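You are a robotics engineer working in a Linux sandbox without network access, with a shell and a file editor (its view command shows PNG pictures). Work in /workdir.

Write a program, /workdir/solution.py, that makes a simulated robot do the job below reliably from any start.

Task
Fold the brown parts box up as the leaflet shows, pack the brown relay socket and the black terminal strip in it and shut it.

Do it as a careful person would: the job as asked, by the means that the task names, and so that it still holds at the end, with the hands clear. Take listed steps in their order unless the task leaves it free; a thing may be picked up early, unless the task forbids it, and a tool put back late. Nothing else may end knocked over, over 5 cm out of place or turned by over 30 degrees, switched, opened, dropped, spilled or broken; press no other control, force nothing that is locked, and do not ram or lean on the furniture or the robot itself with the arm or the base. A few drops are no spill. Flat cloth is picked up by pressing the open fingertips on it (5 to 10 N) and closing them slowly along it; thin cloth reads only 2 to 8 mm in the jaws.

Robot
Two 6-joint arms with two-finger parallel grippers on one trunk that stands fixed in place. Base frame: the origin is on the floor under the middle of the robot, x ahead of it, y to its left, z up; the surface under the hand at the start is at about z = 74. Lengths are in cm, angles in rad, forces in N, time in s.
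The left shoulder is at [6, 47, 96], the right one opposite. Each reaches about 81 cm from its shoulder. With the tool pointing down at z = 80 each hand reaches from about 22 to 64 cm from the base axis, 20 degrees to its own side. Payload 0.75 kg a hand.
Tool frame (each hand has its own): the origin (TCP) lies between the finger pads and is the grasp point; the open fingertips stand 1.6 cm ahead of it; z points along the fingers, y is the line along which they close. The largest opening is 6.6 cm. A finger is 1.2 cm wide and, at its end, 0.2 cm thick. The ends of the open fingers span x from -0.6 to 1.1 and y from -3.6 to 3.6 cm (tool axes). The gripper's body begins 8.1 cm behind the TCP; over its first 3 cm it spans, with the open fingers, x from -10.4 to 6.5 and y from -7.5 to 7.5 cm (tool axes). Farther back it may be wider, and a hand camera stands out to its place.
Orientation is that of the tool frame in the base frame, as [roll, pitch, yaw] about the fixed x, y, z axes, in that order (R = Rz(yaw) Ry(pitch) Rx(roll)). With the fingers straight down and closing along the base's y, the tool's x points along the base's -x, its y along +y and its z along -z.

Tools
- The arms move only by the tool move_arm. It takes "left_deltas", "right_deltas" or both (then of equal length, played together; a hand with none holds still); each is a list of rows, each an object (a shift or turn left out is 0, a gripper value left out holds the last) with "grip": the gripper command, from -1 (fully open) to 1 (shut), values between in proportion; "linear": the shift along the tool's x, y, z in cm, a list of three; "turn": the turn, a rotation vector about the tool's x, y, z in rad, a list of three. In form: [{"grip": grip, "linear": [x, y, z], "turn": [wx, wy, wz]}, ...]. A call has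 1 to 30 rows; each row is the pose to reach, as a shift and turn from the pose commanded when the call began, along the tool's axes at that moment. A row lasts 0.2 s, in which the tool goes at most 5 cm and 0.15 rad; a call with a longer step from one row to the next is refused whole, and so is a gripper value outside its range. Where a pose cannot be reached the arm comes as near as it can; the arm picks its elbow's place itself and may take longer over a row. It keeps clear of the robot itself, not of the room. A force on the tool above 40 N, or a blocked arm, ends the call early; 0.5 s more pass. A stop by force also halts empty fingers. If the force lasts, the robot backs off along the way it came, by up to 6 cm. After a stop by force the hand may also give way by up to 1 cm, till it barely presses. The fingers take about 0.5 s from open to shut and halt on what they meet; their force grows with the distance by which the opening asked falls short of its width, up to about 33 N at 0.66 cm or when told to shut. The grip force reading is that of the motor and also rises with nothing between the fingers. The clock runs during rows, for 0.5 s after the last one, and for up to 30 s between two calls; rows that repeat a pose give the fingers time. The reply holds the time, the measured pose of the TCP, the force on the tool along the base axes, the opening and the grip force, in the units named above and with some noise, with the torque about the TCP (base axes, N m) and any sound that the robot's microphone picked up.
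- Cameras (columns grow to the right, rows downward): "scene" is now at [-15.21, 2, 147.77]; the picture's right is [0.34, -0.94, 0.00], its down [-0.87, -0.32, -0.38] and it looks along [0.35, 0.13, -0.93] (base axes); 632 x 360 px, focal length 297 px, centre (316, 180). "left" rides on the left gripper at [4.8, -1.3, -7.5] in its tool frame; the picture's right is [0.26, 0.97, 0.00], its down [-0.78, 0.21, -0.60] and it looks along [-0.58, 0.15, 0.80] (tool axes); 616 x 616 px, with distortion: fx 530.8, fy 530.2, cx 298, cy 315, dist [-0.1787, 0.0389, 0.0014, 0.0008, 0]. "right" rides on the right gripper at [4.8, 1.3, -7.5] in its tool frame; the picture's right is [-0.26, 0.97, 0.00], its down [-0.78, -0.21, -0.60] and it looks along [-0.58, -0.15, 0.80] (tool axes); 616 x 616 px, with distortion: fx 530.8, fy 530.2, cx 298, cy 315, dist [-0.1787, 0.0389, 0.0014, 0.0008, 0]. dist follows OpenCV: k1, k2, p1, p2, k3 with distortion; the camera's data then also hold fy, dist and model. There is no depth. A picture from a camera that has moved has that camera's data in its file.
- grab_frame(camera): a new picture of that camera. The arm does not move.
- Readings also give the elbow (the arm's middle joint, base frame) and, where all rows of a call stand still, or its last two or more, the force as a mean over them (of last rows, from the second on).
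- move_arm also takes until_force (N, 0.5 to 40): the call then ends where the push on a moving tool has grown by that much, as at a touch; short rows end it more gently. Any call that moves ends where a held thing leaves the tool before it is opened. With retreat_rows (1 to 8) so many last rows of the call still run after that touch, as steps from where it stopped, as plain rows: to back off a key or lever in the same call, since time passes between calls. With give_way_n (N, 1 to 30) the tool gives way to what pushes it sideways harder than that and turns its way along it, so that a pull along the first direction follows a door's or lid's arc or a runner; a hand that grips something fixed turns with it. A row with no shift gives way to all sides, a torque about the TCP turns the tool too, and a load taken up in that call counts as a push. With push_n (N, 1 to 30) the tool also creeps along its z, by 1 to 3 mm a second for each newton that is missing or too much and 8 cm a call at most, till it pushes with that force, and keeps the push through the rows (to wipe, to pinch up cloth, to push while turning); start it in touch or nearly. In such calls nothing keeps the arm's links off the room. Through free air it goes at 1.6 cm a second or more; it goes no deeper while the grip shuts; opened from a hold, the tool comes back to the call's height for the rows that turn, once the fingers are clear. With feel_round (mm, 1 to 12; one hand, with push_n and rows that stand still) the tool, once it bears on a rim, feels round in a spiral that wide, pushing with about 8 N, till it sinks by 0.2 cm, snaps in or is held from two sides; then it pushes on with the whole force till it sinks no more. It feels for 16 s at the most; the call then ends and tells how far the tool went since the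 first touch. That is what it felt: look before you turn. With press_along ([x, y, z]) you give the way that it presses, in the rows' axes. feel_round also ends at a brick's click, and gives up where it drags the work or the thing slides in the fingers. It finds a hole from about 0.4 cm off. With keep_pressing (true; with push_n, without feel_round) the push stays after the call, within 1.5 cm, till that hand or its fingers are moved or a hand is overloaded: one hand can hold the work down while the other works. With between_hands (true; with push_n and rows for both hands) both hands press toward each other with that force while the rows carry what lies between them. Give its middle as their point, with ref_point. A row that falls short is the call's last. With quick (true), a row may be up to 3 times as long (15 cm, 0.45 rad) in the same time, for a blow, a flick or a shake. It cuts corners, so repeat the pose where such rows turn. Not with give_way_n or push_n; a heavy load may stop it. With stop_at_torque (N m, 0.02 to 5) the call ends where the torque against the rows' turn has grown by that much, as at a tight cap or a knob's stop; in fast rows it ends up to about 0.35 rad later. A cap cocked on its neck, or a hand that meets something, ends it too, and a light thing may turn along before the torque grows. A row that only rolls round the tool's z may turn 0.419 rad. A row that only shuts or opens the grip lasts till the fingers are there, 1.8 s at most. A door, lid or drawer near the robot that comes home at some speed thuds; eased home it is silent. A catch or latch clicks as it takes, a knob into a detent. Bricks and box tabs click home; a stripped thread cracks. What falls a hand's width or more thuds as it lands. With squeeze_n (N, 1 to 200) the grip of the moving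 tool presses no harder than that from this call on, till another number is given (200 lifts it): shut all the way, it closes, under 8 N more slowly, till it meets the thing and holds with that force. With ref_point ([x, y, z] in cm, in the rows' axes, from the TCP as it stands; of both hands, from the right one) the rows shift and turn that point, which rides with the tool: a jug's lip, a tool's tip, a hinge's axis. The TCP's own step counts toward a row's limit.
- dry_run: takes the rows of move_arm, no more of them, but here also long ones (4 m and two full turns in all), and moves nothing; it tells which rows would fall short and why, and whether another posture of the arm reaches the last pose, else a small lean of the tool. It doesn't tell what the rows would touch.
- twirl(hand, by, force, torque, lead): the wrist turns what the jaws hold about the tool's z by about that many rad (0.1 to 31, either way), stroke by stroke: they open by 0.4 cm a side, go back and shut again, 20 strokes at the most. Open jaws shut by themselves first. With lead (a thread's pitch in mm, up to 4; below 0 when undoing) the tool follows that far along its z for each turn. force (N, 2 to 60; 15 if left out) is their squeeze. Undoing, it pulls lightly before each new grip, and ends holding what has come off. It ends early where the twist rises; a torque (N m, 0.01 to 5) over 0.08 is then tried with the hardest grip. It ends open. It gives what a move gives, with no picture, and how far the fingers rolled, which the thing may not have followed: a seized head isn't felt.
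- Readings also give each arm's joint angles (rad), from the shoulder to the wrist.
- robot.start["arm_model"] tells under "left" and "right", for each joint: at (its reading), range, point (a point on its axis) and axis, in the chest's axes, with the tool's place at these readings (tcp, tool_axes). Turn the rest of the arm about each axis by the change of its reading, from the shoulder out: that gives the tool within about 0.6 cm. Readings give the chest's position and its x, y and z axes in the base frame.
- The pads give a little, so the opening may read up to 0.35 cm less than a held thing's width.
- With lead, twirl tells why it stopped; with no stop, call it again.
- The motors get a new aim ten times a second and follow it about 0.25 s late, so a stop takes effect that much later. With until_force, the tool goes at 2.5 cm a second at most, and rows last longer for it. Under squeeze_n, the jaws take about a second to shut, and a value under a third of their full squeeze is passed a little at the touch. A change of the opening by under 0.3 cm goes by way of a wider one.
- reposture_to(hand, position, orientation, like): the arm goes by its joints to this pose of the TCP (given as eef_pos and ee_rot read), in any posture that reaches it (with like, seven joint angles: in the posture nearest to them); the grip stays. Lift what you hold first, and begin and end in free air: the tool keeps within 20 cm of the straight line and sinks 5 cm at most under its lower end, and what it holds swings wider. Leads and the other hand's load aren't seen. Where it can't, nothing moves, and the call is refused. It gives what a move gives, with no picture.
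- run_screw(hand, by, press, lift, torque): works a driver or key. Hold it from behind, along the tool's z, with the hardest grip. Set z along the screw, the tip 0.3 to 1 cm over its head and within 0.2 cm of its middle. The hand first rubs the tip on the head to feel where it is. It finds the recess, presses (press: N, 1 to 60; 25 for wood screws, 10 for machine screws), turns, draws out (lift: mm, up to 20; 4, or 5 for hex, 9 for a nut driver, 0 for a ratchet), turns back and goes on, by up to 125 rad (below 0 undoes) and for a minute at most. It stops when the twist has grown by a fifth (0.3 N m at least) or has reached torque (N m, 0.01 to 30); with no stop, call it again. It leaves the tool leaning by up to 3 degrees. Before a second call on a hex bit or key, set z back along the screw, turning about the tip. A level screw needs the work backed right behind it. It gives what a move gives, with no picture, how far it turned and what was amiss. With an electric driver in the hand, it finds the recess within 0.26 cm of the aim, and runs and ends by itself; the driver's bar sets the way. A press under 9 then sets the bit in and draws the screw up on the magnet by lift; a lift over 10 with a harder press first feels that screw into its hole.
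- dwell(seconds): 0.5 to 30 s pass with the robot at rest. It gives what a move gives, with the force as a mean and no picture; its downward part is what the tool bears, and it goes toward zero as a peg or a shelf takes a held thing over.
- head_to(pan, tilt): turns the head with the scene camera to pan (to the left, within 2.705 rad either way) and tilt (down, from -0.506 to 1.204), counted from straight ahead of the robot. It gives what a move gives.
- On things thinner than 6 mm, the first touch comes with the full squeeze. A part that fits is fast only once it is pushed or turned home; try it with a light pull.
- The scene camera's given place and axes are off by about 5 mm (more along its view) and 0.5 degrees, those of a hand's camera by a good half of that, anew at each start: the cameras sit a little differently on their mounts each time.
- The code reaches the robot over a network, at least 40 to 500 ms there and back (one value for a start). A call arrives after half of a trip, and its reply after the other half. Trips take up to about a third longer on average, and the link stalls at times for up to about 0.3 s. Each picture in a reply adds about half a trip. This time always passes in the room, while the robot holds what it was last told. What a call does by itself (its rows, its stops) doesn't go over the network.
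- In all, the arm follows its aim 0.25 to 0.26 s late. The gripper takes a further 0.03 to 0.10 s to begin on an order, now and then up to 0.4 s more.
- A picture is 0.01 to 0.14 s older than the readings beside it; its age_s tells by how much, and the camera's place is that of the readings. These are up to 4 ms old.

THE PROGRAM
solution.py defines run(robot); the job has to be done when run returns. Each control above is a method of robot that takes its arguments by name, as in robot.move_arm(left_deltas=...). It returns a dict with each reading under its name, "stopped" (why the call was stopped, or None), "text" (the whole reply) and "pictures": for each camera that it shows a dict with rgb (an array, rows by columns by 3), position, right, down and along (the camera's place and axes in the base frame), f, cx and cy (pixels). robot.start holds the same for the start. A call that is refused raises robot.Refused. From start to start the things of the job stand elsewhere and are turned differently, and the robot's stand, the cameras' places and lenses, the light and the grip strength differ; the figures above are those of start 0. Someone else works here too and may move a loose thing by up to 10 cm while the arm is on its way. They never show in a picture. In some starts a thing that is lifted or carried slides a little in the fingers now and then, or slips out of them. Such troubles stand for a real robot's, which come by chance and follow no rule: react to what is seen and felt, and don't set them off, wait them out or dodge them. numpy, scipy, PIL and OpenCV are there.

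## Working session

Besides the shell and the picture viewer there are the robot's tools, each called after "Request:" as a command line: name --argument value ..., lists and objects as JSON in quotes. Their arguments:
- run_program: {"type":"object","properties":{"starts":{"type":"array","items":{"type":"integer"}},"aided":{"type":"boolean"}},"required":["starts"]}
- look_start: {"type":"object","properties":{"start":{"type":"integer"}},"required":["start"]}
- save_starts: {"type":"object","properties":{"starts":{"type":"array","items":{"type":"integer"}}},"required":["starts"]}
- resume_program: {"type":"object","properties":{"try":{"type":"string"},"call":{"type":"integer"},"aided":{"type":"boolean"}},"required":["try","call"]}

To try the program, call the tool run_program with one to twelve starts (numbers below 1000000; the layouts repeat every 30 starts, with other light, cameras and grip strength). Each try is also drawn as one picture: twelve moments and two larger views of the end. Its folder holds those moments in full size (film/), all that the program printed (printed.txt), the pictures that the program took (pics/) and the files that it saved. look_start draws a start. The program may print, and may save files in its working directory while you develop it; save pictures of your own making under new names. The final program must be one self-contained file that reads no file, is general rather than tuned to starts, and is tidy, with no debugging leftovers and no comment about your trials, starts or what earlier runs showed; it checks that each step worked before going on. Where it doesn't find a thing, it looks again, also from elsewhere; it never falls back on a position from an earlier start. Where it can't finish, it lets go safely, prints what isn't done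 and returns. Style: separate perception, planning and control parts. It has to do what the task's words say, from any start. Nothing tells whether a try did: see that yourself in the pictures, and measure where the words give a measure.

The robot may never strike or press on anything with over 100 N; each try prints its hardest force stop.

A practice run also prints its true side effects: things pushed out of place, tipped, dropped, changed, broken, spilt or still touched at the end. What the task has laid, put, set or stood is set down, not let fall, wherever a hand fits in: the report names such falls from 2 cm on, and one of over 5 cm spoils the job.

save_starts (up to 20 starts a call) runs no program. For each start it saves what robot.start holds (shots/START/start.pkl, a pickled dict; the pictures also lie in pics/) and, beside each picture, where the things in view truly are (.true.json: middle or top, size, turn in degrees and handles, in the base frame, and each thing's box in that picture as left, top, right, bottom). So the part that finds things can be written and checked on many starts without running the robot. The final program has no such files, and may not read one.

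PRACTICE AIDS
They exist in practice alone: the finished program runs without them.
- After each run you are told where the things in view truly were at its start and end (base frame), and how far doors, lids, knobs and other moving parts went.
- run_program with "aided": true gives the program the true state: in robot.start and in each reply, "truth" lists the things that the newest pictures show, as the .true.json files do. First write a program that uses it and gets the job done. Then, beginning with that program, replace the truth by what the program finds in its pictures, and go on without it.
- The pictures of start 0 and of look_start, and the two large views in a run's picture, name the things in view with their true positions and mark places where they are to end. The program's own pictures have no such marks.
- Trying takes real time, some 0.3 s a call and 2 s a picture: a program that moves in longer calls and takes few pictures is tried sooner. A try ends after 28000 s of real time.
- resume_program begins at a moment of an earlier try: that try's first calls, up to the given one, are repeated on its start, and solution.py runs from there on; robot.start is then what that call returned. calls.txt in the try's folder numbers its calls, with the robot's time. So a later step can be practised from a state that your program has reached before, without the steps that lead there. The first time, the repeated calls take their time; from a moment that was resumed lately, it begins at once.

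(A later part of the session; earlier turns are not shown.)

```bash
cd /workdir && cat src/d_control.py src/e_job.py
```

```text
# ======================================================================
# Control
# ======================================================================

class Arm:
    """One arm. Its commands lead the wanted pose by the joints' sag and friction and by the wanted force."""

    STIFFNESS = np.array([85, 220, 220, 25, 55, 10]) * 100.0       # N cm / rad
    SAG = np.array([0, 2.5, 2.3, 10, 7.5, 0]) * 1e-3               # rad per N m of the arm's weight
    FRICTION = np.array([4.5, 4, 9.5, 2.5, 2.5, 6]) * 1e-3         # rad
    LOAD_FRICTION = np.array([0, 1.15, 0, 2, 1.2, 0]) * 1e-3       # rad per N m
    BLOCKED = 0.9                                                  # cm of lag that friction alone does not explain

    def __init__(self, body, name):
        self.body, self.name = body, name
        self.nominal = self.kin = Kinematics(body.reading['arm_model'][name])
        self.way = Way(NONE, np.eye(3), OPEN)
        self.q, self.command = None, None
        self.lead, self.trim = np.zeros(6), np.zeros(6)

    def read(self, key):
        return self.body.reading[f'{self.name}_{key}']

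    def measured_joints(self):
        rot = Rotation.from_euler('xyz', self.read('ee_rot')).as_matrix()
        return self.nominal.inverse(np.array(self.read('eef_pos')), rot, np.array(self.read('joint angles'))[JOINTS])[0]

    def measured(self):
        return Way(*self.kin.forward(self.measured_joints())[:2], self.read('finger_gap'))

    def sync(self):
        """Command the present pose outright, so that the rows that follow have a known origin."""
        self.q = self.measured_joints()
        self.way = self.measured().but(gap=self.way.gap)
        self.lead, self.trim = np.zeros(6), np.zeros(6)
        pos, rot, _ = self.nominal.forward(self.q - self.SAG * self.kin.weight(self.q))
        self.command = Way(pos, rot, self.way.gap)
        try:
            self.body.reading = self.body.robot.reposture_to(
                hand=self.name, position=pos.tolist(), orientation=Rotation.from_matrix(rot).as_euler('xyz').tolist(),
                like=self.read('joint angles'))
        except self.body.robot.Refused:
            self.command = Way(*self.nominal.forward(self.q)[:2], self.way.gap)

    def calibrate(self, offsets):
        self.kin = Kinematics(self.nominal.model, offsets)
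        self.way = Way(*self.kin.forward(self.q)[:2], self.way.gap, self.way.force)

    def solve(self, rows):
        """Joint angles along rows, or None if one of them is out of reach."""
        q, path = self.q, []
        for way in rows:
            q, reached = self.kin.inverse(way.pos, way.rot, q)
            if not reached:
                return None
            path.append(q)
        return path

    def dead_band(self, weight):
        return self.FRICTION + self.LOAD_FRICTION * np.abs(weight)

    def aim(self, way, q):
        """The pose to command so that the joints come to q and the fingertips exert the way's force."""
        weight = self.kin.weight(q)
        band = self.dead_band(weight)
        self.lead = np.clip(self.lead + 3 * (q - self.q), -band, band)
        self.trim = self.trim * np.exp(-np.abs(q - self.q) / 0.15)
        self.way, self.q = way, q
        jac = self.kin.forward(q)[2]
        torque = jac[:3].T @ way.force + jac[3:].T @ np.cross(1.6 * way.rot[:, 2], way.force)
        aim = q + self.lead + self.trim - self.SAG * weight + torque / self.STIFFNESS
        return Way(*self.nominal.forward(np.clip(aim, *self.kin.limits.T))[:2], way.gap)

    def deltas(self, aims):
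        pos, rot = self.command.pos, self.command.rot
        self.command = aims[-1]
        return [{'grip': float(np.clip(1 - 2 * aim.gap / OPEN, -1, 1)), 'linear': (rot.T @ (aim.pos - pos)).tolist(),
                 'turn': log_rot(rot.T @ aim.rot).tolist()} for aim in aims]

    def go(self, *ways, step=3.5, rest=0, **options):
        rows = interpolate(self.way, ways, step)
        self.body.play({self: rows + rows[-1:] * rest}, **options)

    def route(self, way):
        """Rows to a far pose, along a straight line in joint space."""
        goal = self.kin.posture(way.pos, way.rot)
        if goal is None:
            raise Trouble(f'the {self.name} hand cannot reach')
        fine = [self.kin.forward(q)[:2] for q in np.linspace(self.q, goal, 21)]
        pace = max(max(np.linalg.norm(b[0] - a[0]) / 3.8, np.linalg.norm(log_rot(a[1].T @ b[1])) / 0.135)
                   for a, b in zip(fine, fine[1:]))
        count = max(1, math.ceil(20 * max(pace, np.abs(goal - self.q).max() / 20 / 0.25)))
        return [Way(*self.kin.forward(q)[:2], way.gap) for q in np.linspace(self.q, goal, count + 1)[1:]]

    def travel(self, way, *then, step=3.5):
        self.body.play({self: self.route(way) + interpolate(way, then, step)})

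    def lag(self):
        return np.linalg.norm(self.measured().pos - self.way.pos)

    def settle(self, tolerance=0.15):
        """Take out what the joints' friction has left of the way."""
        for _ in range(3):
            if not tolerance < self.lag() < self.BLOCKED:
                return
            miss = self.q - self.measured_joints()
            miss[np.abs(miss) < 0.001] = 0
            edge = 0.8 * self.dead_band(self.kin.weight(self.q)) * np.sign(miss)
            stuck = (edge - self.lead) * miss > 0
            self.trim += np.where(stuck, 0.5, 1) * miss
            self.lead = np.where(stuck, edge, self.lead)
            self.go(self.way)

    def press(self, way, force, **options):
        """Come down on what lies at way and bear on it with that force."""
        touch = way.but(-0.15 * UP, force=NONE)
        self.go(touch, touch, way.but(force=-force * UP), step=0.5, rest=1, **options)
        for _ in range(6):
            height = self.measured().pos[2] - self.way.pos[2]
            if abs(height) > 0.15:
                self.go(self.way.but(shift=height * UP))
            if height > -0.04 * force:
                return self.way.pos[2] - way.pos[2]
        raise Trouble(f'the {self.name} hand found nothing to press on')

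    def lift(self, by=9):
        self.go(self.way.but(0.6 * UP, force=NONE), self.way.but(by * UP, force=NONE))


class Body:
    """The robot with both arms; plays rows and keeps the last readings."""

    def __init__(self, robot):
        self.robot, self.reading, self.clicks = robot, robot.start, 0
        self.left, self.right = Arm(self, 'left'), Arm(self, 'right')
        self.left.sync()
        self.right.sync()

    def play(self, rows, **options):
        count = max(len(r) for r in rows.values())
        rows = {arm: r + r[-1:] * (count - len(r)) for arm, r in rows.items()}
        joints = {arm: arm.solve(r) for arm, r in rows.items()}
        for arm in rows:
            if joints[arm] is None:
                raise Trouble(f'the {arm.name} hand cannot reach')
        aims, source = {arm: [arm.command] for arm in rows}, []
        for k in range(count):
            goal = {arm: arm.aim(rows[arm][k], joints[arm][k]) for arm in rows}
            steps = np.array([distance(aims[arm][-1], goal[arm]) for arm in rows]) / (4.9, 0.147)
            parts = max(1, math.ceil(steps.max()))
            source += [k] * parts
            for arm in rows:
                aims[arm] += between(aims[arm][-1], goal[arm], parts)
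        for k in range(0, len(source), 30):
            deltas = {f'{arm.name}_deltas': arm.deltas(aims[arm][k + 1:k + 31]) for arm in rows}
            try:
                self.reading = self.robot.move_arm(**deltas, **options)
                stopped, text = self.reading['stopped'], self.reading['text']
            except self.robot.Refused as refusal:
                stopped = text = str(refusal)
            self.clicks += text.count('click')
            if stopped or 'out of reach' in text:
                idle = {arm: arm.way for arm in (self.left, self.right) if arm not in rows}
                self.left.sync()
                self.right.sync()
                for arm, way in idle.items():
                    arm.go(way)
                if stopped and 'left the tool' in stopped:
                    done = source[min(len(source) - 1, k + int(re.search(r'row (\d+)', text).group(1)))]
                    return self.play({arm: interpolate(arm.way, r[done:], 3.8) for arm, r in rows.items()}, **options)
                raise Trouble(f'a move ended early: {stopped or "out of reach"}')

    def both(self, left, right, step=3.5, **options):
        self.play({self.left: interpolate(self.left.way, left, step),
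                   self.right: interpolate(self.right.way, right, step)}, **options)

    def travel(self, left, right):
        self.play({self.left: self.left.route(left), self.right: self.right.route(right)})

    def wait(self, seconds):
        self.reading = self.robot.dwell(seconds=seconds)
        self.clicks += self.reading['text'].count('click')


# ======================================================================
# The job: each step acts, looks whether it worked, and is tried again if not
# ======================================================================

def around(box, name, width, step):
    return {name: (box.folds[name] - width, box.folds[name] + width, step)}


class Job:
    def __init__(self, robot):
        self.body, self.eyes = Body(robot), Eyes()
        self.left, self.right = self.body.left, self.body.right
        self.box = self.places = None
        self.calibrated = self.locked = False
        self.doubts, self.packed = [], []      # creases that the present step changes; places of the parts in the box

    def steps(self):
        """(what it is, the action, the test that it is done, tries) in the leaflet's order."""
        def folded(name, least):
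            return lambda: self.box.folds[name] >= least

        steps = [('finding the blank', self.survey, lambda: self.places, 3),
                 ('lining the blank up', self.calibrate, lambda: self.calibrated, 4)]
        for side in (FAR, NEAR):
            steps += [('raising a side', partial(self.raise_side, side), folded(('side', side), 86), 6)]
        for side in (NEAR, FAR):
            steps += [('turning the ears in', partial(self.turn_ears, side), partial(self.ears_in, side), 4)]
        steps += [('raising the front wall', self.raise_front, folded('front', 22), 4),
                  ('rolling the inner wall over', self.roll_inner, lambda: self.locked, 4),
                  ('raising the back wall', self.raise_back, lambda: self.box.folds['back'] + self.box.folds['lid'] > 45, 4)]
        for side in (NEAR, FAR):
            steps += [('folding a wing', partial(self.fold_wing, side), folded(('wing', side), 81), 4)]
        steps += [('folding the flap', self.fold_flap, folded('flap', 40), 4)]
        for count in (1, 2):
            steps += [('packing a part', self.pack, lambda count=count: len(self.packed) >= count, 6)]
        return steps + [('shutting the lid', self.shut, self.is_shut, 3)]

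    def work(self, what, act, done, tries):
        for attempt in range(tries):
            try:
                act(attempt)
            except Trouble as trouble:
                print(f'{what}: {trouble}')
                self.withdraw()
                self.review()
            if done():
                return
        raise Trouble(what)

    # ------------------------------------------------------------------ looking

    def look(self, camera):
        picture = self.body.robot.grab_frame(camera=camera)['pictures'][camera]
        if camera == 'scene':
            return self.eyes.view(camera, picture)
        arm = getattr(self.body, camera)
        return self.eyes.view(camera, picture, arm.nominal, arm.measured_joints(), arm.read('finger_gap'))

    def observe(self, *doubts, hand=None):
        views = [self.look('scene')] + ([self.look(hand.name)] if hand else [])
        box = track(self.box, views, doubts)
        if box is None:
            raise Trouble('the box does not look as it should')
        self.box = box

    def confirm(self, *doubts, hand=None):
        """Look once more with the hands in place, before they touch."""
        before = self.box
        self.observe(*doubts, hand=hand)
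        if np.linalg.norm(self.box.origin - before.origin) > 1.6 or abs(wrap(self.box.heading - before.heading)) > 6:
            raise Trouble('the box has been moved')

    def expect(self, folds):
        self.box = self.box.folded(folds)

    def review(self):
        """After a trouble: look at all the creases that the present step may have changed."""
        if self.box:
            try:
                self.observe(*self.doubts)
            except Trouble as trouble:
                print(trouble)

    def survey(self, attempt):
        self.body.robot.head_to(pan=(0, 0.3, -0.3)[attempt], tilt=0.9)
        self.body.travel(REST['left'], REST['right'])
        view = self.look('scene')
        box = track(locate(Box(40, -10, 0), view, 40, np.arange(-180, 180, 4)), [view], [])
        if box is None:
            raise Trouble('it is not in sight')
        self.box, self.places = box, Places(Surroundings(view, box))

    def calibrate(self, attempt):
        self.bring(*self.places.side[FAR], tolerance=1.5)
        self.body.travel(REST['left'], REST['right'])
        self.observe()
        before, views = self.box, []
        for arm in (self.right, self.left):
            for way in survey_ways(before, arm.name):
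                if feasible(arm.kin, way):
                    arm.travel(way)
                    views.append(self.look(arm.name))
            arm.travel(REST[arm.name])
        views.append(self.look('scene'))
        if agreement(before, views[-1:])[0] < 0.88:
            raise Trouble('the blank has been moved')
        self.box = self.eyes.calibrate(before, views)
        if agreement(self.box, views[:-1])[0] < 0.85:
            raise Trouble('the cameras do not agree')
        for arm in (self.left, self.right):
            arm.calibrate(self.eyes.errors[arm.name][6:])
        self.places, self.calibrated = Places(Surroundings(views[-1], self.box)), True

    # ------------------------------------------------------------------ holding and moving the box

    def withdraw(self):
        """Let go and take both hands clear."""
        for arm in (self.right, self.left):
            try:
                loose = arm.way.but(gap=min(OPEN, arm.read('finger_gap') + 1.2), force=NONE)
                arm.go(loose, squeeze_n=200)
                if loose.tip()[2] < TABLE + 24:
                    self.back_off(arm)
                arm.travel(REST[arm.name])
            except Trouble as trouble:
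                print(trouble)

    def back_off(self, arm):
        out = drawn_back(arm.way, 6)
        high = out.but(max(0, TABLE + 14 - out.tip()[2]) * UP + 0.15 * (arm.kin.shoulder - out.pos) * (1, 1, 0))
        arm.go(*next((ways for ways in ([out, high], [out]) if arm.solve(interpolate(arm.way, ways, 3.5))), [arm.way.but(7 * UP)]))
< truncated lines 318-401 >
...ght)
        if self.box.folds[name] < 6:
            raise Trouble('it has sprung flat again')
        self.fold_over(side, 8 + 6 * (self.box.folds[name] > 60))
        self.expect({name: 92, ('ear', side, FRONT): -35, ('ear', side, BACK): -35})
        self.observe({name: (0, 104, 2)}, *ears, hand=self.right)

    def prise(self, side, tilt):
        arm = self.right
        arm.travel(SidePlan(self.box, side).straddle(tilt).but(6 * UP))
        self.confirm(hand=arm)
        plan = SidePlan(self.box, side)
        down = plan.straddle(tilt)
        arm.go(down.but(0.8 * UP))
        arm.settle()
        arm.press(down.but(0.1 * UP), 15)
        arm.go(arm.way.but(gap=4.88), squeeze_n=12)
        way, pivot = arm.way, arm.measured().tip(-plan.out)
        for angles in ((0, 0.4, 0.8, 1.2, 1.6, 2, 2.5, 3, 3.7, 4.5, 6, 8, 11), np.linspace(15, 36, 6)):
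            if arm.read('finger_gap') > 5.05:
                arm.go(*plan.prise(way, pivot, angles), step=1)
        caught = arm.read('finger_gap') > 5.05
        arm.go(arm.way.but(0.4 * UP, force=NONE), arm.way.but(0.4 * UP, OPEN, NONE), squeeze_n=200, rest=1)
        arm.go(arm.way.but(3 * UP))
        self.expect({('side', side): 15 * caught})

    def fold_over(self, side, seconds):
        plan, arm = SidePlan(self.box, side), self.right
        self.hold(self.left, plan.hold(self.left.kin), 20)
        self.left.go(self.left.way.but(force=self.left.way.force + 3 * plan.out))
        arm.go(plan.at(6.7, 5), plan.at(6.5, 0.45), step=1.5)
        arm.settle(0.2)
        arm.go(*plan.rise(), step=1)
        arm.settle(0.2)
        for force in range(13, 21):
            angle = plan.angle(arm.measured())
            if angle > 153:
                break
            arm.go(plan.further(min(158, angle + 5), force), rest=5)
        self.body.wait(seconds)
        arm.go(*plan.leave())

    def ear_in(self, side, end):
        return self.box.folds['ear', side, end] >= (80 if end == FRONT else 72)

    def ears_in(self, side):
        return self.ear_in(side, FRONT) and self.ear_in(side, BACK)

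    def turn_ears(self, side, attempt):
        arm = self.right
        self.doubts = [{('ear', side, end): (-76, 112, 3)} for end in (FRONT, BACK)]
        self.bring(*self.places.side[side])
        if self.left.way.force.any():
            self.left.lift()
        self.hold(self.left, bearing(self.box, 18.2, 0, self.box.U, 37, OPEN), 15)
        for end in (BACK, FRONT):
            if not self.ear_in(side, end):
                plan = EarPlan(self.box, side, end)
                arm.travel(plan.at(plan.begin, 3).but(7 * UP))
                self.confirm(around(self.box, plan.name, 15, 3))
                plan = EarPlan(self.box, side, end)
                arm.go(plan.at(plan.begin, 3).but(7 * UP), plan.at(plan.begin, 3))
                arm.settle(0.25)
                arm.go(*plan.swing())
                self.body.wait((6 if end == FRONT else 2) + 5 * attempt)
                arm.go(*plan.leave())
                self.expect({plan.name: 88})
        arm.travel(overhead(self.box))
        self.observe(around(self.box, ('side', side), 8, 2), *self.doubts, hand=arm)

    # ------------------------------------------------------------------ the double front wall

    def raise_front(self, attempt):
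        left, right = self.left, self.right
        self.doubts = [{'front': (0, 80, 3)}]
        self.clear(left)
        self.take(right, side_grips, self.box.placed(*self.places.front, SQUARE))
        self.observe()
        plan, grip = FrontPlan(self.box), right.way
        outside = plan.under(3.6, 12.8)
        left.travel(outside.but(8 * UP), outside)
        left.settle(0.2)
        right.go(plan.tilted(grip), step=1)
        right.settle(0.2)
        left.go(plan.under(4.5, 10.2), plan.under(7), step=1)
        right.go(grip, step=1)
        left.go(*map(plan.under, range(12, 83, 7)), step=2)
        self.body.wait(2)
        left.go(*map(plan.under, (70, 60, 50)), drawn_back(plan.under(45), 6))
        self.expect({'front': 42})
        self.clear(left)
        self.observe(*self.doubts)
        if self.box.folds['front'] >= 22:
            goal = self.box.placed(*self.places.roll, SQUARE)
            right.go(grip.but(goal.origin - self.box.origin), step=2)
            right.settle(0.2)
            self.box = self.box.placed(goal.x, goal.y, self.box.heading)
        self.let_go(right)
        self.observe(*self.doubts)

    def roll_inner(self, attempt):
        left = self.left
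        self.doubts = [{'front': (20, 95, 5), 'top': (0, 90, 10)}, {'inner': (0, 90, 6)}]
        self.bring(*self.places.roll, tolerance=1.3)
        self.hold(self.right, bearing(self.box, -4.5, 0, self.box.U, -28, 0.8), 12)
        left.travel(FrontPlan(self.box).approach().but(5 * UP + 2 * self.box.U))
        self.confirm(around(self.box, 'front', 12, 3), hand=left)
        plan = FrontPlan(self.box)
        left.go(plan.approach())
        left.settle(0.2)
        left.go(*plan.raise_wall(), step=0.8)
        left.go(*plan.roll(), step=0.6)
        self.close_wall(plan)
        self.expect({'front': 90, 'top': 90, 'inner': 90})
        left.go(left.way.but(gap=2.5), left.way.but(7 * UP, 2.5))
        for w in (1, 5, -3):
            top = plan.flat_on_top(w)
            left.go(top.but(2.5 * UP), top.but(0.6 * UP))
            left.settle()
            left.press(top, 18)
            self.body.wait(5)
            left.lift(3)
            if self.body.clicks >= 2:
                break
        left.go(wall_grips(left.kin, self.box, self.box)[0].but(8 * UP))
        self.observe({'front': (40, 95, 5)}, hand=left)
        if self.box.folds['front'] < 84 or not self.body.clicks:
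            raise Trouble('the tabs have not gone home')
        self.locked = True
        self.expect({name: 90 for name in self.box.folds if name in ('front', 'top', 'inner') or name[0] in ('side', 'ear')})

    def close_wall(self, plan):
        """Pinch the inner wall shut against the front wall, rocking its tabs past the base."""
        left = self.left
        left.go(plan.pinch(2.8, 0.9, 0, -3 * UP), step=0.4, rest=2)
        z = left.measured().tip()[2] - TABLE
        left.go(plan.pinch(2.3, z + 0.1), plan.pinch(1.5, z + 0.3, 2), step=1)
        left.go(left.way.but(gap=0), rest=3)
        for up, lean in ((0.7, 5), (0.5, -2), (0.7, 5), (0.5, -2)):
            if left.read('finger_gap') > 1.0:
                left.go(plan.pinch(1.1, z + up, lean).but(gap=0), rest=3)
        left.go(plan.pinch(0.9, z, -2, -10 * UP).but(gap=0), rest=3)
        closed = left.read('finger_gap') < 1.3
        left.go(plan.pinch(1.2, 1.0), plan.pinch(1.8, 1.0).but(0.3 * self.box.U), rest=1)
        if not closed:
            raise Trouble('the inner wall has jammed')

    # ------------------------------------------------------------------ back wall, wings and flap

    def hold_wall(self):
        if not self.left.way.force.any():
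            self.left.travel(ledge(self.box, 7, 12))
            self.confirm()
            self.left.go(ledge(self.box, 7, 8), ledge(self.box, 6.6, 6.6))
            self.left.settle(0.25)
            self.left.press(ledge(self.box, 6.6, 5.9), 14)

    def lid_doubts(self):
        return [around(self.box, 'back', 16, 4) | around(self.box, 'lid', 12, 4), around(self.box, 'flap', 24, 3)]

    def raise_back(self, attempt):
        left, right = self.left, self.right
        self.doubts = [{'back': (0, 70, 5), 'lid': (0, 50, 5)}]
        self.clear(right)
        if left.way.force.any():
            left.lift()
        self.take(left, wall_grips, self.box.placed(*self.places.lid, SQUARE))
        self.observe()
        plan, grip = LidPlan(self.box), left.way
        outside = plan.under(3, OPEN).but(-6 * self.box.U)
        right.travel(outside.but(10 * UP), outside)
        left.go(plan.tilted(grip))
        right.go(plan.under(3, OPEN), step=1.5)
        left.go(grip)
        self.let_go(left)
        self.hold_wall()
        plan = LidPlan(self.box)
        right.go(*plan.raise_back(), step=2.5)
        self.body.wait(6)
        right.go(*plan.leave_back())
        self.expect({'back': 45, 'lid': 30})
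        self.observe(*self.doubts)

    def swing(self, at, begin, top, gap, seconds, end):
        """Pinch a panel at one angle, swing it to another, hold it there and let it come back."""
        arm = self.right
        arm.travel(drawn_back(at(begin, 4), 6), at(begin, 4))
        arm.settle(0.25)
        arm.go(at(begin, gap))
        arm.go(*[at(a, gap) for a in np.linspace(begin, top, math.ceil((top - begin) / 6.5) + 1)[1:]])
        self.body.wait(seconds)
        back = [at(a, 1.4) for a in np.linspace(top - 17, end + 8, 6)]
        arm.go(at(top - 10, 0.8), *back, at(end, 2.5), drawn_back(at(end, 2.5), 6))

    def fold_wing(self, side, attempt):
        name = ('wing', side)
        self.doubts = [*self.lid_doubts(), {name: (-10, 110, 3)}]
        self.bring(*self.places.lid, tolerance=1.5)
        self.hold_wall()
        self.swing(partial(LidPlan(self.box).wing, side), self.box.folds[name], 151, 0, 25, 88)
        self.expect({name: 88})
        self.observe(*self.doubts)

    def fold_flap(self, attempt):
        self.doubts = [self.lid_doubts()[0], {'flap': (-30, 100, 3)}]
        self.bring(*self.places.lid, tolerance=1.5)
        self.hold_wall()
        self.swing(LidPlan(self.box).flap, self.box.folds['flap'], 108, 0.33, 2 + 4 * attempt, 66)
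        self.expect({'flap': 54, 'back': 56 - self.box.folds['lid']})
        self.observe(*self.doubts)

    # ------------------------------------------------------------------ packing and shutting

    def loose_parts(self):
        """The parts that the head sees outside the box, those on the board first; notes those inside."""
        self.withdraw_gently()
        self.observe()
        parts = find_parts(self.look('scene'), (45, 10), 42, 4)
        inside = [(part.foot - self.box.origin) @ self.box.rot for part in parts if self.box.holds(part.foot)]
        self.packed = max(inside, self.packed, key=len)
        parts = [part for part in parts
                 if np.linalg.norm((part.foot - self.left.kin.shoulder)[:2]) < 76 and not self.box.holds(part.foot)]
        return sorted(parts, key=lambda part: (-part.foot[2], np.linalg.norm(part.foot - self.box.origin)))

    def withdraw_gently(self):
        if self.left.way.force.any():
            self.left.lift()
        self.body.travel(REST['left'], REST['right'])

    def examine(self, part):
        """The part as the left hand's camera shows it from close by, or None if it is none."""
        for way in part_viewpoints(self.left.kin, part)[:3]:
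            self.left.travel(way)
            seen = [p for p in find_parts(self.look('left'), part.foot, 9, 12) if 3.9 < p.size[0] < 6 and 2.1 < p.size[1] < 5.4]
            seen = min(seen, key=lambda p: np.linalg.norm(p.foot - part.foot), default=None)
            if seen and np.linalg.norm(seen.foot - part.foot) < 3:
                return seen
        return None

    def pack(self, attempt):
        left = self.left
        self.doubts = self.lid_doubts()
        self.bring(*self.places.lid, tolerance=1.5)
        parts = self.loose_parts()
        if len(self.packed) >= 2:
            return
        part = next(filter(None, map(self.examine, parts)), None)
        if part is None:
            raise Trouble('no part is in sight')
        w = -3.4 if self.packed and self.packed[0][1] > 0 else 3.4
        plan = PackPlan(left.kin, self.box, part, w)
        left.travel(plan.grip.but(6 * UP), plan.grip.but(2.5 * UP))
        left.settle()
        if not is_there(self.look('left'), part):
            raise Trouble('the part has been moved')
        left.go(plan.grip, step=1.5)
        left.settle()
        left.go(left.way.but(gap=0), squeeze_n=25, rest=2)
        width = left.read('finger_gap')
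        if not 2 < width < 5.8:
            left.go(plan.grip, squeeze_n=200)
            raise Trouble('the part is not in the jaws')
        low, over = plan.carry()
        for ways in ([left.way.but(2.8 * UP)], [low], over):
            left.go(*ways, step=2.5)
            if left.read('finger_gap') < width - 1.2:
                raise Trouble('the part has slipped out')
        left.go(plan.drop.but(0.8 * UP), step=1.5)
        left.settle(0.25)
        left.go(plan.drop.but(force=-2 * UP), step=0.4, rest=1)
        loose = left.way.but(gap=min(OPEN, width + 1.0), force=NONE)
        left.go(loose, rest=2, squeeze_n=200)
        left.go(drawn_back(loose, 3), drawn_back(loose, 3).but(8 * UP))
        self.packed.append(np.array([0, w, 0]))

    def is_shut(self):
        return self.box.folds['back'] > 80 and self.box.folds['back'] + self.box.folds['lid'] > 170

    def shut(self, attempt):
        left, right = self.left, self.right
        self.doubts = [{'back': (10, 95, 5), 'lid': (15, 100, 5)}, {'flap': (-10, 110, 4)}]
        self.observe(*self.lid_doubts())
        self.bring(*self.places.lid, tolerance=1.5)
        self.hold_wall()
        plan, flap = ShutPlan(self.box), self.box.folds['flap']
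        right.travel(*plan.approach())
        right.go(*plan.raise_back(), step=1)
        right.go(*plan.lower_lid(), step=0.5)
        if right.lag() > right.BLOCKED:
            raise Trouble('the wings do not go in')
        right.settle()
        self.expect({'back': 90, 'lid': 61})
        self.observe(*self.lid_doubts())
        plan, U = ShutPlan(self.box), self.box.U
        left.go(left.way.but(0.5 * UP, force=NONE), left.way.but(1.5 * UP + 4.5 * U, force=NONE), plan.horn(61, flap, push=0).but(1.5 * U))
        self.body.both([plan.horn(61, a, push=np.interp(a, (flap, flap + 25), (0, 3))) for a in np.linspace(flap, 103, 8)],
                       [plan.cradle(61, force, min(3, force)) for force in np.linspace(2, 4.5, 8)], step=1.5)
        self.body.both([plan.horn(65, 105, 6.2), plan.horn(70, 105, 6.2), plan.horn(70, 104, 6.2)],
                       [plan.cradle(66, 6, 3), plan.cradle(72, 7, 3), plan.cradle(77, 7, 3)], step=0.3)
        right.settle()
        self.body.both([left.way.but(1.5 * U + 0.5 * UP, force=NONE), ledge(self.box, 11, 9, 0)], [plan.cradle(78, 5)], step=1.5)
        right.go(plan.cradle(83, 6), plan.cradle(90, 7), step=0.5, rest=2)
        self.expect({'lid': 90, 'flap': 90})
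        top = ledge(self.box, 4.5, 5.9, 0)
        left.go(top.but(4 * UP), top.but(UP))
        left.press(top, 10)
        self.body.wait(15)
        right.go(drawn_back(right.way, 6))
        self.withdraw_gently()
        self.body.wait(4)
        self.observe(*self.doubts)


def run(robot):
    job = Job(robot)
    steps = job.steps()
    for index, step in enumerate(steps):
        try:
            job.work(*step)
        except Trouble:
            job.withdraw()
            print('Not done:', ', '.join(dict.fromkeys(what for what, *_ in steps[index:])))
            return
    print('The box is folded, packed and shut.')
```

```bash
cd /workdir && sed -n 128,222p src/e_job.py; cat src/c_planning.py
```

```text
                print(trouble)

    def back_off(self, arm):
        out = drawn_back(arm.way, 6)
        high = out.but(max(0, TABLE + 14 - out.tip()[2]) * UP + 0.15 * (arm.kin.shoulder - out.pos) * (1, 1, 0))
        arm.go(*next((ways for ways in ([out, high], [out]) if arm.solve(interpolate(arm.way, ways, 3.5))), [arm.way.but(7 * UP)]))

    def hold(self, arm, way, force):
        arm.travel(way.but(8 * UP), way.but(0.8 * UP))
        arm.settle(0.3)
        arm.press(way, force)

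    def is_at(self, x, y, tolerance):
        return math.hypot(self.box.x - x, self.box.y - y) < tolerance and abs(wrap(self.box.heading - SQUARE)) < 3 * tolerance

    def bring(self, x, y, tolerance=1.0):
        """Put the box in a place, by whichever hold its state allows."""
        for _ in range(3):
            if self.is_at(x, y, tolerance):
                return
            goal = self.box.placed(x, y, SQUARE)
            if self.locked:
                self.carry(self.left, wall_grips, goal)
            elif self.box.folds['side', FAR] > 60:
                self.carry(self.right, side_grips, goal)
            else:
                self.drag(goal, tolerance)
            self.observe()
        if not self.is_at(x, y, 1.5 * tolerance):
            raise Trouble('the box did not come to its place')

    def drag(self, goal, tolerance):
        spots = {self.left: [(u, w) for u in (16.5, 10.4) for w in (0, 4, -4)],
                 self.right: [(u, w) for u in (-16, -10.4, -4) for w in (0, -5, 5)]}
        ways = {arm: drag_ways(arm.kin, self.box, goal, spots[arm])[0] for arm in spots}
        self.body.travel(*[way.but(7 * UP) for way in ways.values()])
        self.confirm()
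        for arm, way in ways.items():
            arm.go(way.but(2 * UP))
            arm.press(way.but(0.8 * UP), 10)
        for _ in range(4):
            count = 2 + math.ceil(max(np.linalg.norm(goal.origin - self.box.origin) / 1.3, abs(wrap(goal.heading - self.box.heading)) / 3))
            self.body.play({arm: drag_path(arm.way, self.box, goal, count) for arm in ways})
            self.box = self.box.placed(goal.x, goal.y, goal.heading)
            self.observe()
            if self.is_at(goal.x, goal.y, 0.6 * tolerance):
                break
        self.body.both(*[[arm.way.but(0.6 * UP, force=NONE), arm.way.but(9 * UP, force=NONE)] for arm in ways])

    def take(self, arm, grips, goal):
        """Pinch the box and slide it to the goal; the hand stays shut on it."""
        start = grips(arm.kin, self.box, goal)[0]
        arm.travel(start.but(7 * UP))
        self.confirm()
        start, end = grips(arm.kin, self.box, goal)
        arm.go(start.but(7 * UP), start)
        arm.settle(0.25)
        arm.go(start.but(gap=0))
        arm.go(end.but(gap=0), step=2)
        arm.settle(0.2)
        self.box = self.box.placed(goal.x, goal.y, goal.heading)

    def let_go(self, arm):
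        arm.go(arm.way.but(gap=3), arm.way.but(7 * UP, 3))

    def carry(self, arm, grips, goal):
        self.clear(self.left if arm is self.right else self.right)
        self.take(arm, grips, goal)
        self.let_go(arm)

    def clear(self, arm):
        """Take a hand off the box and out of the other's way."""
        if arm.way.force.any():
            arm.lift()
        if np.linalg.norm(arm.way.pos - self.box.origin) < 27:
            way = bearing(self.box, 26, 0, self.box.U, 25, OPEN).but(13 * UP) if arm is self.left else REST['right']
            arm.travel(way if feasible(arm.kin, way) else REST[arm.name])

    # ------------------------------------------------------------------ sides and ears

    def raise_side(self, side, attempt):
        name = ('side', side)
        ears = [{('ear', side, end): (-76, 20, 3)} for end in (FRONT, BACK)]
        self.doubts = [{name: (0, 104, 2)}, *ears]
        self.bring(*self.places.side[side])
        self.clear(self.left)
        if self.box.folds[name] < 8:
            self.prise(side, (2.5, 3.2, 1.8, 3.7, 1.2, 2.8)[attempt])
        self.right.travel(SidePlan(self.box, side).at(6.7, 6.5))
        self.confirm({name: (0, 104, 2)}, hand=self.right)
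        if self.box.folds[name] < 6:
            raise Trouble('it has sprung flat again')
        self.fold_over(side, 8 + 6 * (self.box.folds[name] > 60))
        self.expect({name: 92, ('ear', side, FRONT): -35, ('ear', side, BACK): -35})
        self.observe({name: (0, 104, 2)}, *ears, hand=self.right)


# ======================================================================
# Planning: the hands' waypoints for each step, from where the box and the parts are
# ======================================================================

SQUARE = 90.0          # the heading at which the box is worked on: front wall to the left
PLATFORM = 17.5        # the robot's own platform overhangs the table up to this x
REST = {'left': Way([26, 45, 100], upright([-1, 0, 0]), OPEN), 'right': Way([26, -47, 100], upright([-1, 0, 0]), OPEN)}


class Places:
    """Where the box is put for each step: within both arms' reach, on the table and clear of the board."""

    def __init__(self, around):
        y = min(-19.0, around.room(19, 52) - 21.5)
        self.side = {FAR: (34.5, y), NEAR: (max(40.3, min(around.edge, 26) + 16.5), y)}
        self.front = (32.0, min(y, around.room(27, 37) - 25))
        y = min(-10.0, around.room(19, 50) - 12)
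        self.roll, self.lid = (31.0, y), (35.5, y)


def bearing(box, u, w, x_axis, lean, gap):
    """The fingertips on the flat card at (u, w), the hand leaning toward its own x."""
    return tip_at(box.at(u, w, CARD + 0.3 * abs(sin(lean))), leaned(upright(x_axis), x_axis, lean), gap)


def astride(box, panel, u, w, along, flip, gap):
    """The jaws on both sides of a panel, with the tips at (u, w) and pointing along it."""
    rot, shift = box.frames()[panel]
    z, y = rot @ unit([along[0], along[1], 0]), flip * rot[:, 2]
    return tip_at(rot @ np.array([u, w, 0]) + shift, np.column_stack([np.cross(y, z), y, z]), gap)


def lengthwise(box, lean):
    """The hand closing along the box's length, its body leaning toward the front."""
    return leaned(upright(box.W), box.U, lean)


def drawn_back(way, by):
    return way.but(-by * way.rot[:, 2], force=NONE)


def feasible(kin, way):
    """Within reach with some to spare, and with the gripper's body clear of the robot's platform."""
    body = np.array([(x, y, -8.0) for x, y in ((6.5, 0), (-11, 0), (0, 7.5), (0, -7.5))]) @ way.rot.T + way.pos
    if np.any((body[:, 0] < PLATFORM + 2) & (body[:, 2] < 87)) or np.linalg.norm(way.pos - 20 * way.rot[:, 2] - kin.shoulder) > 59:
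        return False
    q = kin.posture(way.pos, way.rot)
    return q is not None and q[1] < kin.limits[1, 1] - 0.03


def first_feasible(kin, options):
    """The first option (a list of waypoints) that the arm can follow."""
    for ways in options:
        if all(feasible(kin, way) for way in ways):
            return ways
    raise Trouble('it is out of reach')


def viewpoint(hand, target, distance, rot):
    """The waypoint at which the hand's camera looks at a target."""
    side = 1 if hand == 'right' else -1
    camera, sight = np.array([4.8, 1.3 * side, -7.5]), np.array([-0.58, -0.15 * side, 0.8])
    return Way(target - rot @ (camera + distance * sight), rot, OPEN)


def survey_ways(box, hand):
    """Viewpoints around the flat blank in postures varied enough to tell the joints' offsets apart."""
    U, W = box.U, box.W
    views = {'right': [(-14, 3, 28, -W - 0.4 * U, -U, 10), (-2, -9, 20, -U, -U, 0), (-4, 4, 24, -U, -U, 18), (0, 0, 36, -U, -U, 0),
                       (-20, -5, 24, W, U, 10), (-22, -6, 26, W, -U, 45), (-24, 2, 24, U, -U, 30), (0, 0, 33, U, -U, 30)],
             'left': [(12, 2, 22, -W, U, 20), (2, 0, 30, U, U, 22), (12, 7, 19, U, U, 0), (8, 0, 33, U, U, 0),
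                      (14, -5, 22, W, U, 18), (8, -4, 27, W, U, 45), (12, 0, 30, W - U, U, 25)]}[hand]
    return [viewpoint(hand, box.at(u, w, 0), distance, leaned(upright(x), toward, lean))
            for u, w, distance, x, toward, lean in views]


def overhead(box):
    return viewpoint('right', box.at(1, 0, 3), 31, leaned(upright(box.U), -box.U, 33))


def drag_ways(kin, box, goal, spots):
    """Fingertips on the flat blank at one of the spots: where they start and where they are at the goal."""
    def options():
        for lean in (0, 20, 33):
            for u, w in spots:
                yield [bearing(b, u, w, unit((kin.shoulder - box.at(u, w, 0)) * (1, 1, 0)), lean, 1.0) for b in (box, goal)]

    return first_feasible(kin, options())


def drag_path(way, box, goal, count):
    """The rows of a hand that presses on the blank and takes it from its place to the goal."""
    spot = (way.tip() - box.origin) @ box.rot
    start, change = np.array([box.x, box.y, box.heading]), [goal.x - box.x, goal.y - box.y, wrap(goal.heading - box.heading)]
    tips = [box.placed(*(start + t * np.array(change))).at(*spot) for t in np.linspace(0, 1, count + 1)]
    pull = 0.45 * abs(way.force[2]) * min(1.0, np.linalg.norm(tips[-1] - tips[0]) / 0.5)
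    rows = [way.but(b - tips[0], force=way.force + pull * unit(b - a + 1e-9)) for a, b in zip(tips, tips[1:])]
    return [way.but(force=rows[0].force)] + rows + [rows[-1], rows[-1].but(force=way.force)]


def side_grips(kin, box, goal):
    """The right hand astride the raised far side: at the box's place and at the goal."""
    def grip(b, lean):
        return astride(b.folded({('side', FAR): 93}), ('side', FAR), -2, -12.4, (sin(lean), cos(lean)), 1, 3)

    return first_feasible(kin, ([grip(box, lean), grip(goal, lean)] for lean in (0, 18, 32)))


def wall_grips(kin, box, goal):
    """The left hand astride the finished front wall: at the box's place and at the goal."""
    def grip(b, w, lean):
        return tip_at(b.at(7.33, w, 2.5), leaned(upright(b.W), b.W, lean), 3)

    return first_feasible(kin, ([grip(box, w, lean), grip(goal, w, lean)] for w, lean in ((1.5, 15), (3, 25), (3, 35))))


def ledge(box, u, z, w=3):
    """The backs of the left hand's shut fingers toward the top of the front wall."""
    return tip_at(box.at(u, w, z), lengthwise(box, 56), 0)


class SidePlan:
    """A side is first prised off the table, then pushed up and far enough over to stay upright."""

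    U = -4.0

    def __init__(self, box, side):
        self.box, self.side, self.out = box, side, side * box.W
        self.crease = box.at(self.U, 9.15 * side, 0)
        self.rot = leaned(leaned(upright(-box.U), -box.U, 30), self.out, 4)

    def straddle(self, tilt):
        """One fingertip on the table just outside the edge, the other on the card at the crease."""
        return tip_at(self.crease + 5.93 * self.out, leaned(upright(-self.box.U), self.out, tilt), OPEN, self.out)

    def prise(self, way, pivot, angles):
        return [way.but(force=-19 * UP).turned(pivot, turn(np.cross(self.out, UP), a)) for a in angles]

    def hold(self, kin):
        box = self.box
        return first_feasible(kin, ([bearing(box, u, -0.5 - 1.5 * self.side, turn(UP, 15) @ box.U, lean, 4.5)]
                                    for u, lean in ((5.5, 40), (6.5, 44), (9, 44), (11, 44))))[0]

    def at(self, r, z, force=NONE):
        return tip_at(self.crease + r * self.out + z * UP, self.rot, OPEN, self.out, force)

    def across(self, angle):
        return -sin(angle) * self.out + cos(angle) * UP

    def under_edge(self, angle):
        return self.at(5.55 * cos(angle), max(0, 5.55 * sin(angle) - 1.1), 3 * self.across(angle) - 2 * self.out)

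    def on_face(self, angle):
        return self.at(4.6 * cos(angle) + 0.15 * sin(angle), 4.6 * sin(angle) + 0.15 - 0.15 * cos(angle), 3 * self.across(angle))

    def rise(self):
        return [self.at(5.4, 0.4), *map(self.under_edge, range(20, 80, 8)), *map(self.on_face, range(85, 136, 10))]

    def angle(self, way):
        """The side's angle, by the place of the fingertip that pushes it."""
        tip = way.tip(self.out) - self.crease
        return math.degrees(math.atan2(tip[2] - 0.15, tip @ self.out)) + 2

    def further(self, angle, force):
        return self.on_face(angle).but(force=-force * (cos(28) * UP + sin(28) * self.out))

    def leave(self):
        return [self.on_face(a).but(force=NONE) for a in range(140, 89, -15)] + [self.at(3, 5), self.at(3.5, 8)]


class EarPlan:
    """An ear is pinched lightly, swung far past square and brought back to it."""

    LEAST, TOP = -22, 157      # the range through which the wrist rolls along

    def __init__(self, box, side, end):
        self.box, self.side, self.end, self.name = box, side, end, ('ear', side, end)
        self.begin = box.folds[self.name]

    def at(self, angle, gap, inward=0.0):
        side, end = self.side, self.end
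        lean = 24 if (side, end) == (NEAR, FRONT) else 0
        place, roll = (astride(self.box.folded({('side', side): 91, self.name: a}), self.name, 11.6 * end, 12.7 * side,
                               (end * sin(lean), -side * cos(lean)), -end, gap) for a in (angle, max(angle, self.LEAST)))
        return tip_at(place.tip() - inward * side * self.box.W, roll.rot, gap)

    def swing(self):
        begin = max(self.begin, self.LEAST)
        angles = np.linspace(begin, self.TOP, math.ceil((self.TOP - begin) / 7) + 1)
        return [self.at(a, 0.33, np.interp(a, (60, 110), (0.2, 0.6)) * (a > begin)) for a in angles]

    def leave(self):
        last = self.at(90, 1.6).but(0.65 * self.end * self.box.U)
        return [self.at(self.TOP - 10, 1.0, 0.6), *[self.at(a, 1.6, 0.4) for a in np.linspace(self.TOP - 17, 100, 6)],
                last, last, last.but(gap=3), last.but(6 * UP, 3)]


class FrontPlan:
    """The front wall is raised by its free end; then the inner wall is rolled over the ears and pressed home."""

    W = 1.0

    def __init__(self, box):
        self.box = box

    def tilted(self, way):
        """A grip on the far side, after rolling the box about its near crease so that its front edge lifts."""
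        return way.turned(self.box.at(0, 8.5, 0), turn(self.box.U, -13))

    def under(self, angle, r=9.7):
        box = self.box.folded({'front': angle, 'top': 0, 'inner': 0})
        lean, gap = np.interp(angle, (40, 80), (45, 31)), np.interp(angle, (20, 45), (OPEN, 3.0))
        return tip_at(box.point('front', 7.65 + r, 0, -0.15), lengthwise(box, lean), gap, box.U)

    def push(self, front, top, inner, r, lean, gap=None):
        """The inner fingertip on the inner wall; the outer one backs the front wall unless gap is given."""
        box = self.box
        tip = box.folded({'front': front, 'top': top, 'inner': inner}).point('inner', 13.8 + r, self.W, -CARD / 2)
        if gap is None:
            gap = min(6.5, (7.9 - (tip - box.origin) @ box.U) / cos(lean))
        return tip_at(tip, lengthwise(box, lean), gap, -box.U)

    def approach(self):
        folds = self.box.folds
        return self.push(folds['front'], folds['top'], folds['inner'], 4.0, 30, 6.5).but(2.2 * self.box.U)

    def raise_wall(self):
        folds = self.box.folds
        path = [(60, 2, 1, 4.0, 30), (75, 3, 2, 3.5, 30), (86, 6, 4, 2.7, 30), (89, 20, 8, 2.4, 30), (89, 35, 12, 2.5, 31),
                (89, 48, 16, 2.9, 32)]
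        return [self.push(a, max(t, min(folds['top'], 48)), max(i, min(folds['inner'], 16)), r, lean, 6.5)
                for a, t, i, r, lean in path if a > min(folds['front'], 80)] + [self.push(88, 55, 20, 3.3, 32, 6)]

    def roll(self):
        return [self.push(90, *pose) for pose in ((60, 22, 3.5, 32), (75, 28, 3.8, 25), (85, 35, 4, 17), (90, 45, 4.2, 9),
                                                  (90, 55, 4.4, 3), (90, 65, 4.5, 0))]

    def pinch(self, gap, z, lean=0, force=NONE):
        """The jaws astride the double wall, the outer fingertip on the front wall at height z."""
        return tip_at(self.box.at(7.85, self.W, z), lengthwise(self.box, lean), gap, self.box.U, force)

    def flat_on_top(self, w):
        return tip_at(self.box.at(5.3, w, 6.5), lengthwise(self.box, 80), OPEN, -UP)


class LidPlan:
    """The back wall and the lid are raised by the flap; then the wings and the flap are swung in."""

    def __init__(self, box):
        self.box = box

    def tilted(self, way):
        """A grip on the front wall, after tipping the box forward so that the flap lifts."""
        return way.turned(self.box.at(7.8, 0, 0), turn(self.box.W, 8))

    def under(self, back, gap):
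        box = self.box.folded({'back': back, 'lid': 0, 'flap': 0})
        return tip_at(box.point('flap', -29.3, -2.5, -0.15), lengthwise(box, -58), gap, -UP)

    def on_flap(self, gap, **folds):
        return astride(self.box.folded({'lid': 0, 'flap': 0} | folds), 'flap', -29.3, -2.5, (1, 0), 1, gap)

    def over(self, lid, lean, gap):
        box = self.box.folded({'back': 91, 'lid': lid, 'flap': 0})
        return tip_at(box.point('flap', -29.3, -2.5, -0.2), lengthwise(box, lean), gap, -box.U)

    def raise_back(self):
        return ([self.under(a, np.interp(a, (8, 32), (OPEN, 1.2))) for a in range(8, 33, 6)]
                + [self.on_flap(1.2, back=a) for a in range(38, 91, 7)]
                + [self.over(*pose) for pose in ((12, 0, 1.5), (24, 0, 2.2), (36, 0, 2.8), (48, -4, 3.3), (58, -8, 3.6))])

    def leave_back(self):
        last = self.on_flap(5, back=45, lid=30)
        return [self.over(40, -4, 3.3), self.on_flap(4, back=65, lid=32), last, drawn_back(last, 6)]

    def wing(self, side, angle, gap):
        name = ('wing', side)
        return astride(self.box.folded({name: angle}), name, -23.8, 11.9 * side, (cos(20), -side * sin(20)), -side, gap)

    def flap(self, angle, gap):
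        """On the flap; the lid sinks as it is swung, to keep the hand within reach."""
        folds = self.box.folds
        back = np.interp(angle, (folds['flap'] + 20, max(90, folds['flap'] + 40)), (folds['back'], 55 - folds['lid']))
        return self.on_flap(gap, back=back, lid=folds['lid'], flap=angle)


class ShutPlan:
    """The right hand raises the back wall and lowers the lid while the left one steers the flap in."""

    def __init__(self, box):
        self.box = box

    def behind(self, back, lid, lean, gap, r=4.5):
        tip = self.box.folded({'back': back, 'lid': lid}).point('lid', -13.2 - r, 0, -0.2)
        return tip_at(tip, lengthwise(self.box, -lean), gap, self.box.U)

    def approach(self):
        start = self.behind(self.box.folds['back'], self.box.folds['lid'], 74, 0.5, 4.8)
        return [start.but(-14 * self.box.U + 12 * UP), start.but(-12 * self.box.U + UP), start.but(-1.5 * self.box.U), start]

    def cradle(self, lid, down=0, forward=0):
        """One fingertip on the lid and one on the back wall, which keeps that wall upright."""
        r = np.interp(lid, (35, 75), (4.6, 5.7))
        apart = np.array([1.7 + r * cos(lid) + 0.2 * sin(lid), r * sin(lid) + 0.2 - 0.2 * cos(lid)])
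        way = self.behind(90, lid, 90 - math.degrees(math.atan2(apart[1], apart[0])), np.linalg.norm(apart), r)
        return way.but(force=-down * UP + forward * self.box.U)

    def raise_back(self):
        back, lid = self.box.folds['back'], self.box.folds['lid']
        return [self.behind(a, lid, lean, gap) for a, lean, gap in ((45, 74, 1.5), (58, 72, 3), (70, 72, 4.5), (85, 70, 5.9))
                if a > min(back, 80)] + [self.cradle(lid + 3, 1, 2)]

    def lower_lid(self):
        path = ((38, 1, 2), (44, 1, 2), (50, 2, 2), (56, 2, 2), (61, 2, 1))
        return [self.cradle(*pose) for pose in path if pose[0] > min(self.box.folds['lid'] + 3, 60)]

    def horn(self, lid, flap, z=None, push=3):
        """The left hand's shut fingers against the flap's edge, like a shoehorn."""
        box = self.box
        edge = box.folded({'back': 90, 'lid': lid, 'flap': flap}).point('flap', -32.15, 0, -0.15)
        tip = np.r_[edge[:2], edge[2] - 1.8 if z is None else TABLE + z]
        return tip_at(tip, lengthwise(box, 25), 0).but(0.2 * box.U, force=-push * box.U)


class PackPlan:
    """A part is taken across one of its sides and set down at w in the box, by a hand that leans to reach."""

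    def __init__(self, kin, box, part, w):
        def options():
            for lean, off in ((22, 70), (30, 70), (37, 60)):
                for quarter in (0, 2, 1, 3):
                    toward = turn(UP, part.heading + 90 * quarter)[:, 0]
                    if toward @ unit((kin.shoulder - part.foot) * (1, 1, 0)) > cos(off):
                        self.width = part.size[1 - quarter % 2]
                        grip = tip_at(part.foot + 0.45 * UP, leaned(upright(toward), toward, lean), min(OPEN, self.width + 2.4))
                        tipped = 2.7 * sin(abs(lean - 26))
                        for u in (0.3, 1.0):
                            drop = tip_at(box.at(u, w, CARD + 0.5 + tipped), leaned(upright(box.U), box.U, 26), 0)
                            yield [grip.but(6 * UP), grip, drop]

        _, self.grip, self.drop = first_feasible(kin, options())
        self.box = box

    def carry(self):
        """Waypoints that keep low, and rise only to pass the front wall."""
        low = self.drop.but(15 * self.box.U + 4.2 * UP)
        return low, [self.drop.but(12 * self.box.U + 6.6 * UP), self.drop.but(2.5 * self.box.U + 6.6 * UP), self.drop.but(3 * UP)]


def part_viewpoints(kin, part):
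    """Viewpoints for the left camera that show a part clear of the fingers, steepest first."""
    toward = unit((kin.shoulder - part.foot) * (1, 1, 0))
    ways = [viewpoint('left', part.foot + 2.5 * turn(UP, swing) @ -toward, distance,
                      leaned(upright(turn(UP, swing) @ toward), turn(UP, swing) @ toward, lean))
            for lean, distance in ((-20, 22), (-8, 24), (5, 26)) for swing in (0, 40)]
    return [way for way in ways if way.tip()[2] > TABLE + 8 and feasible(kin, way)]
```

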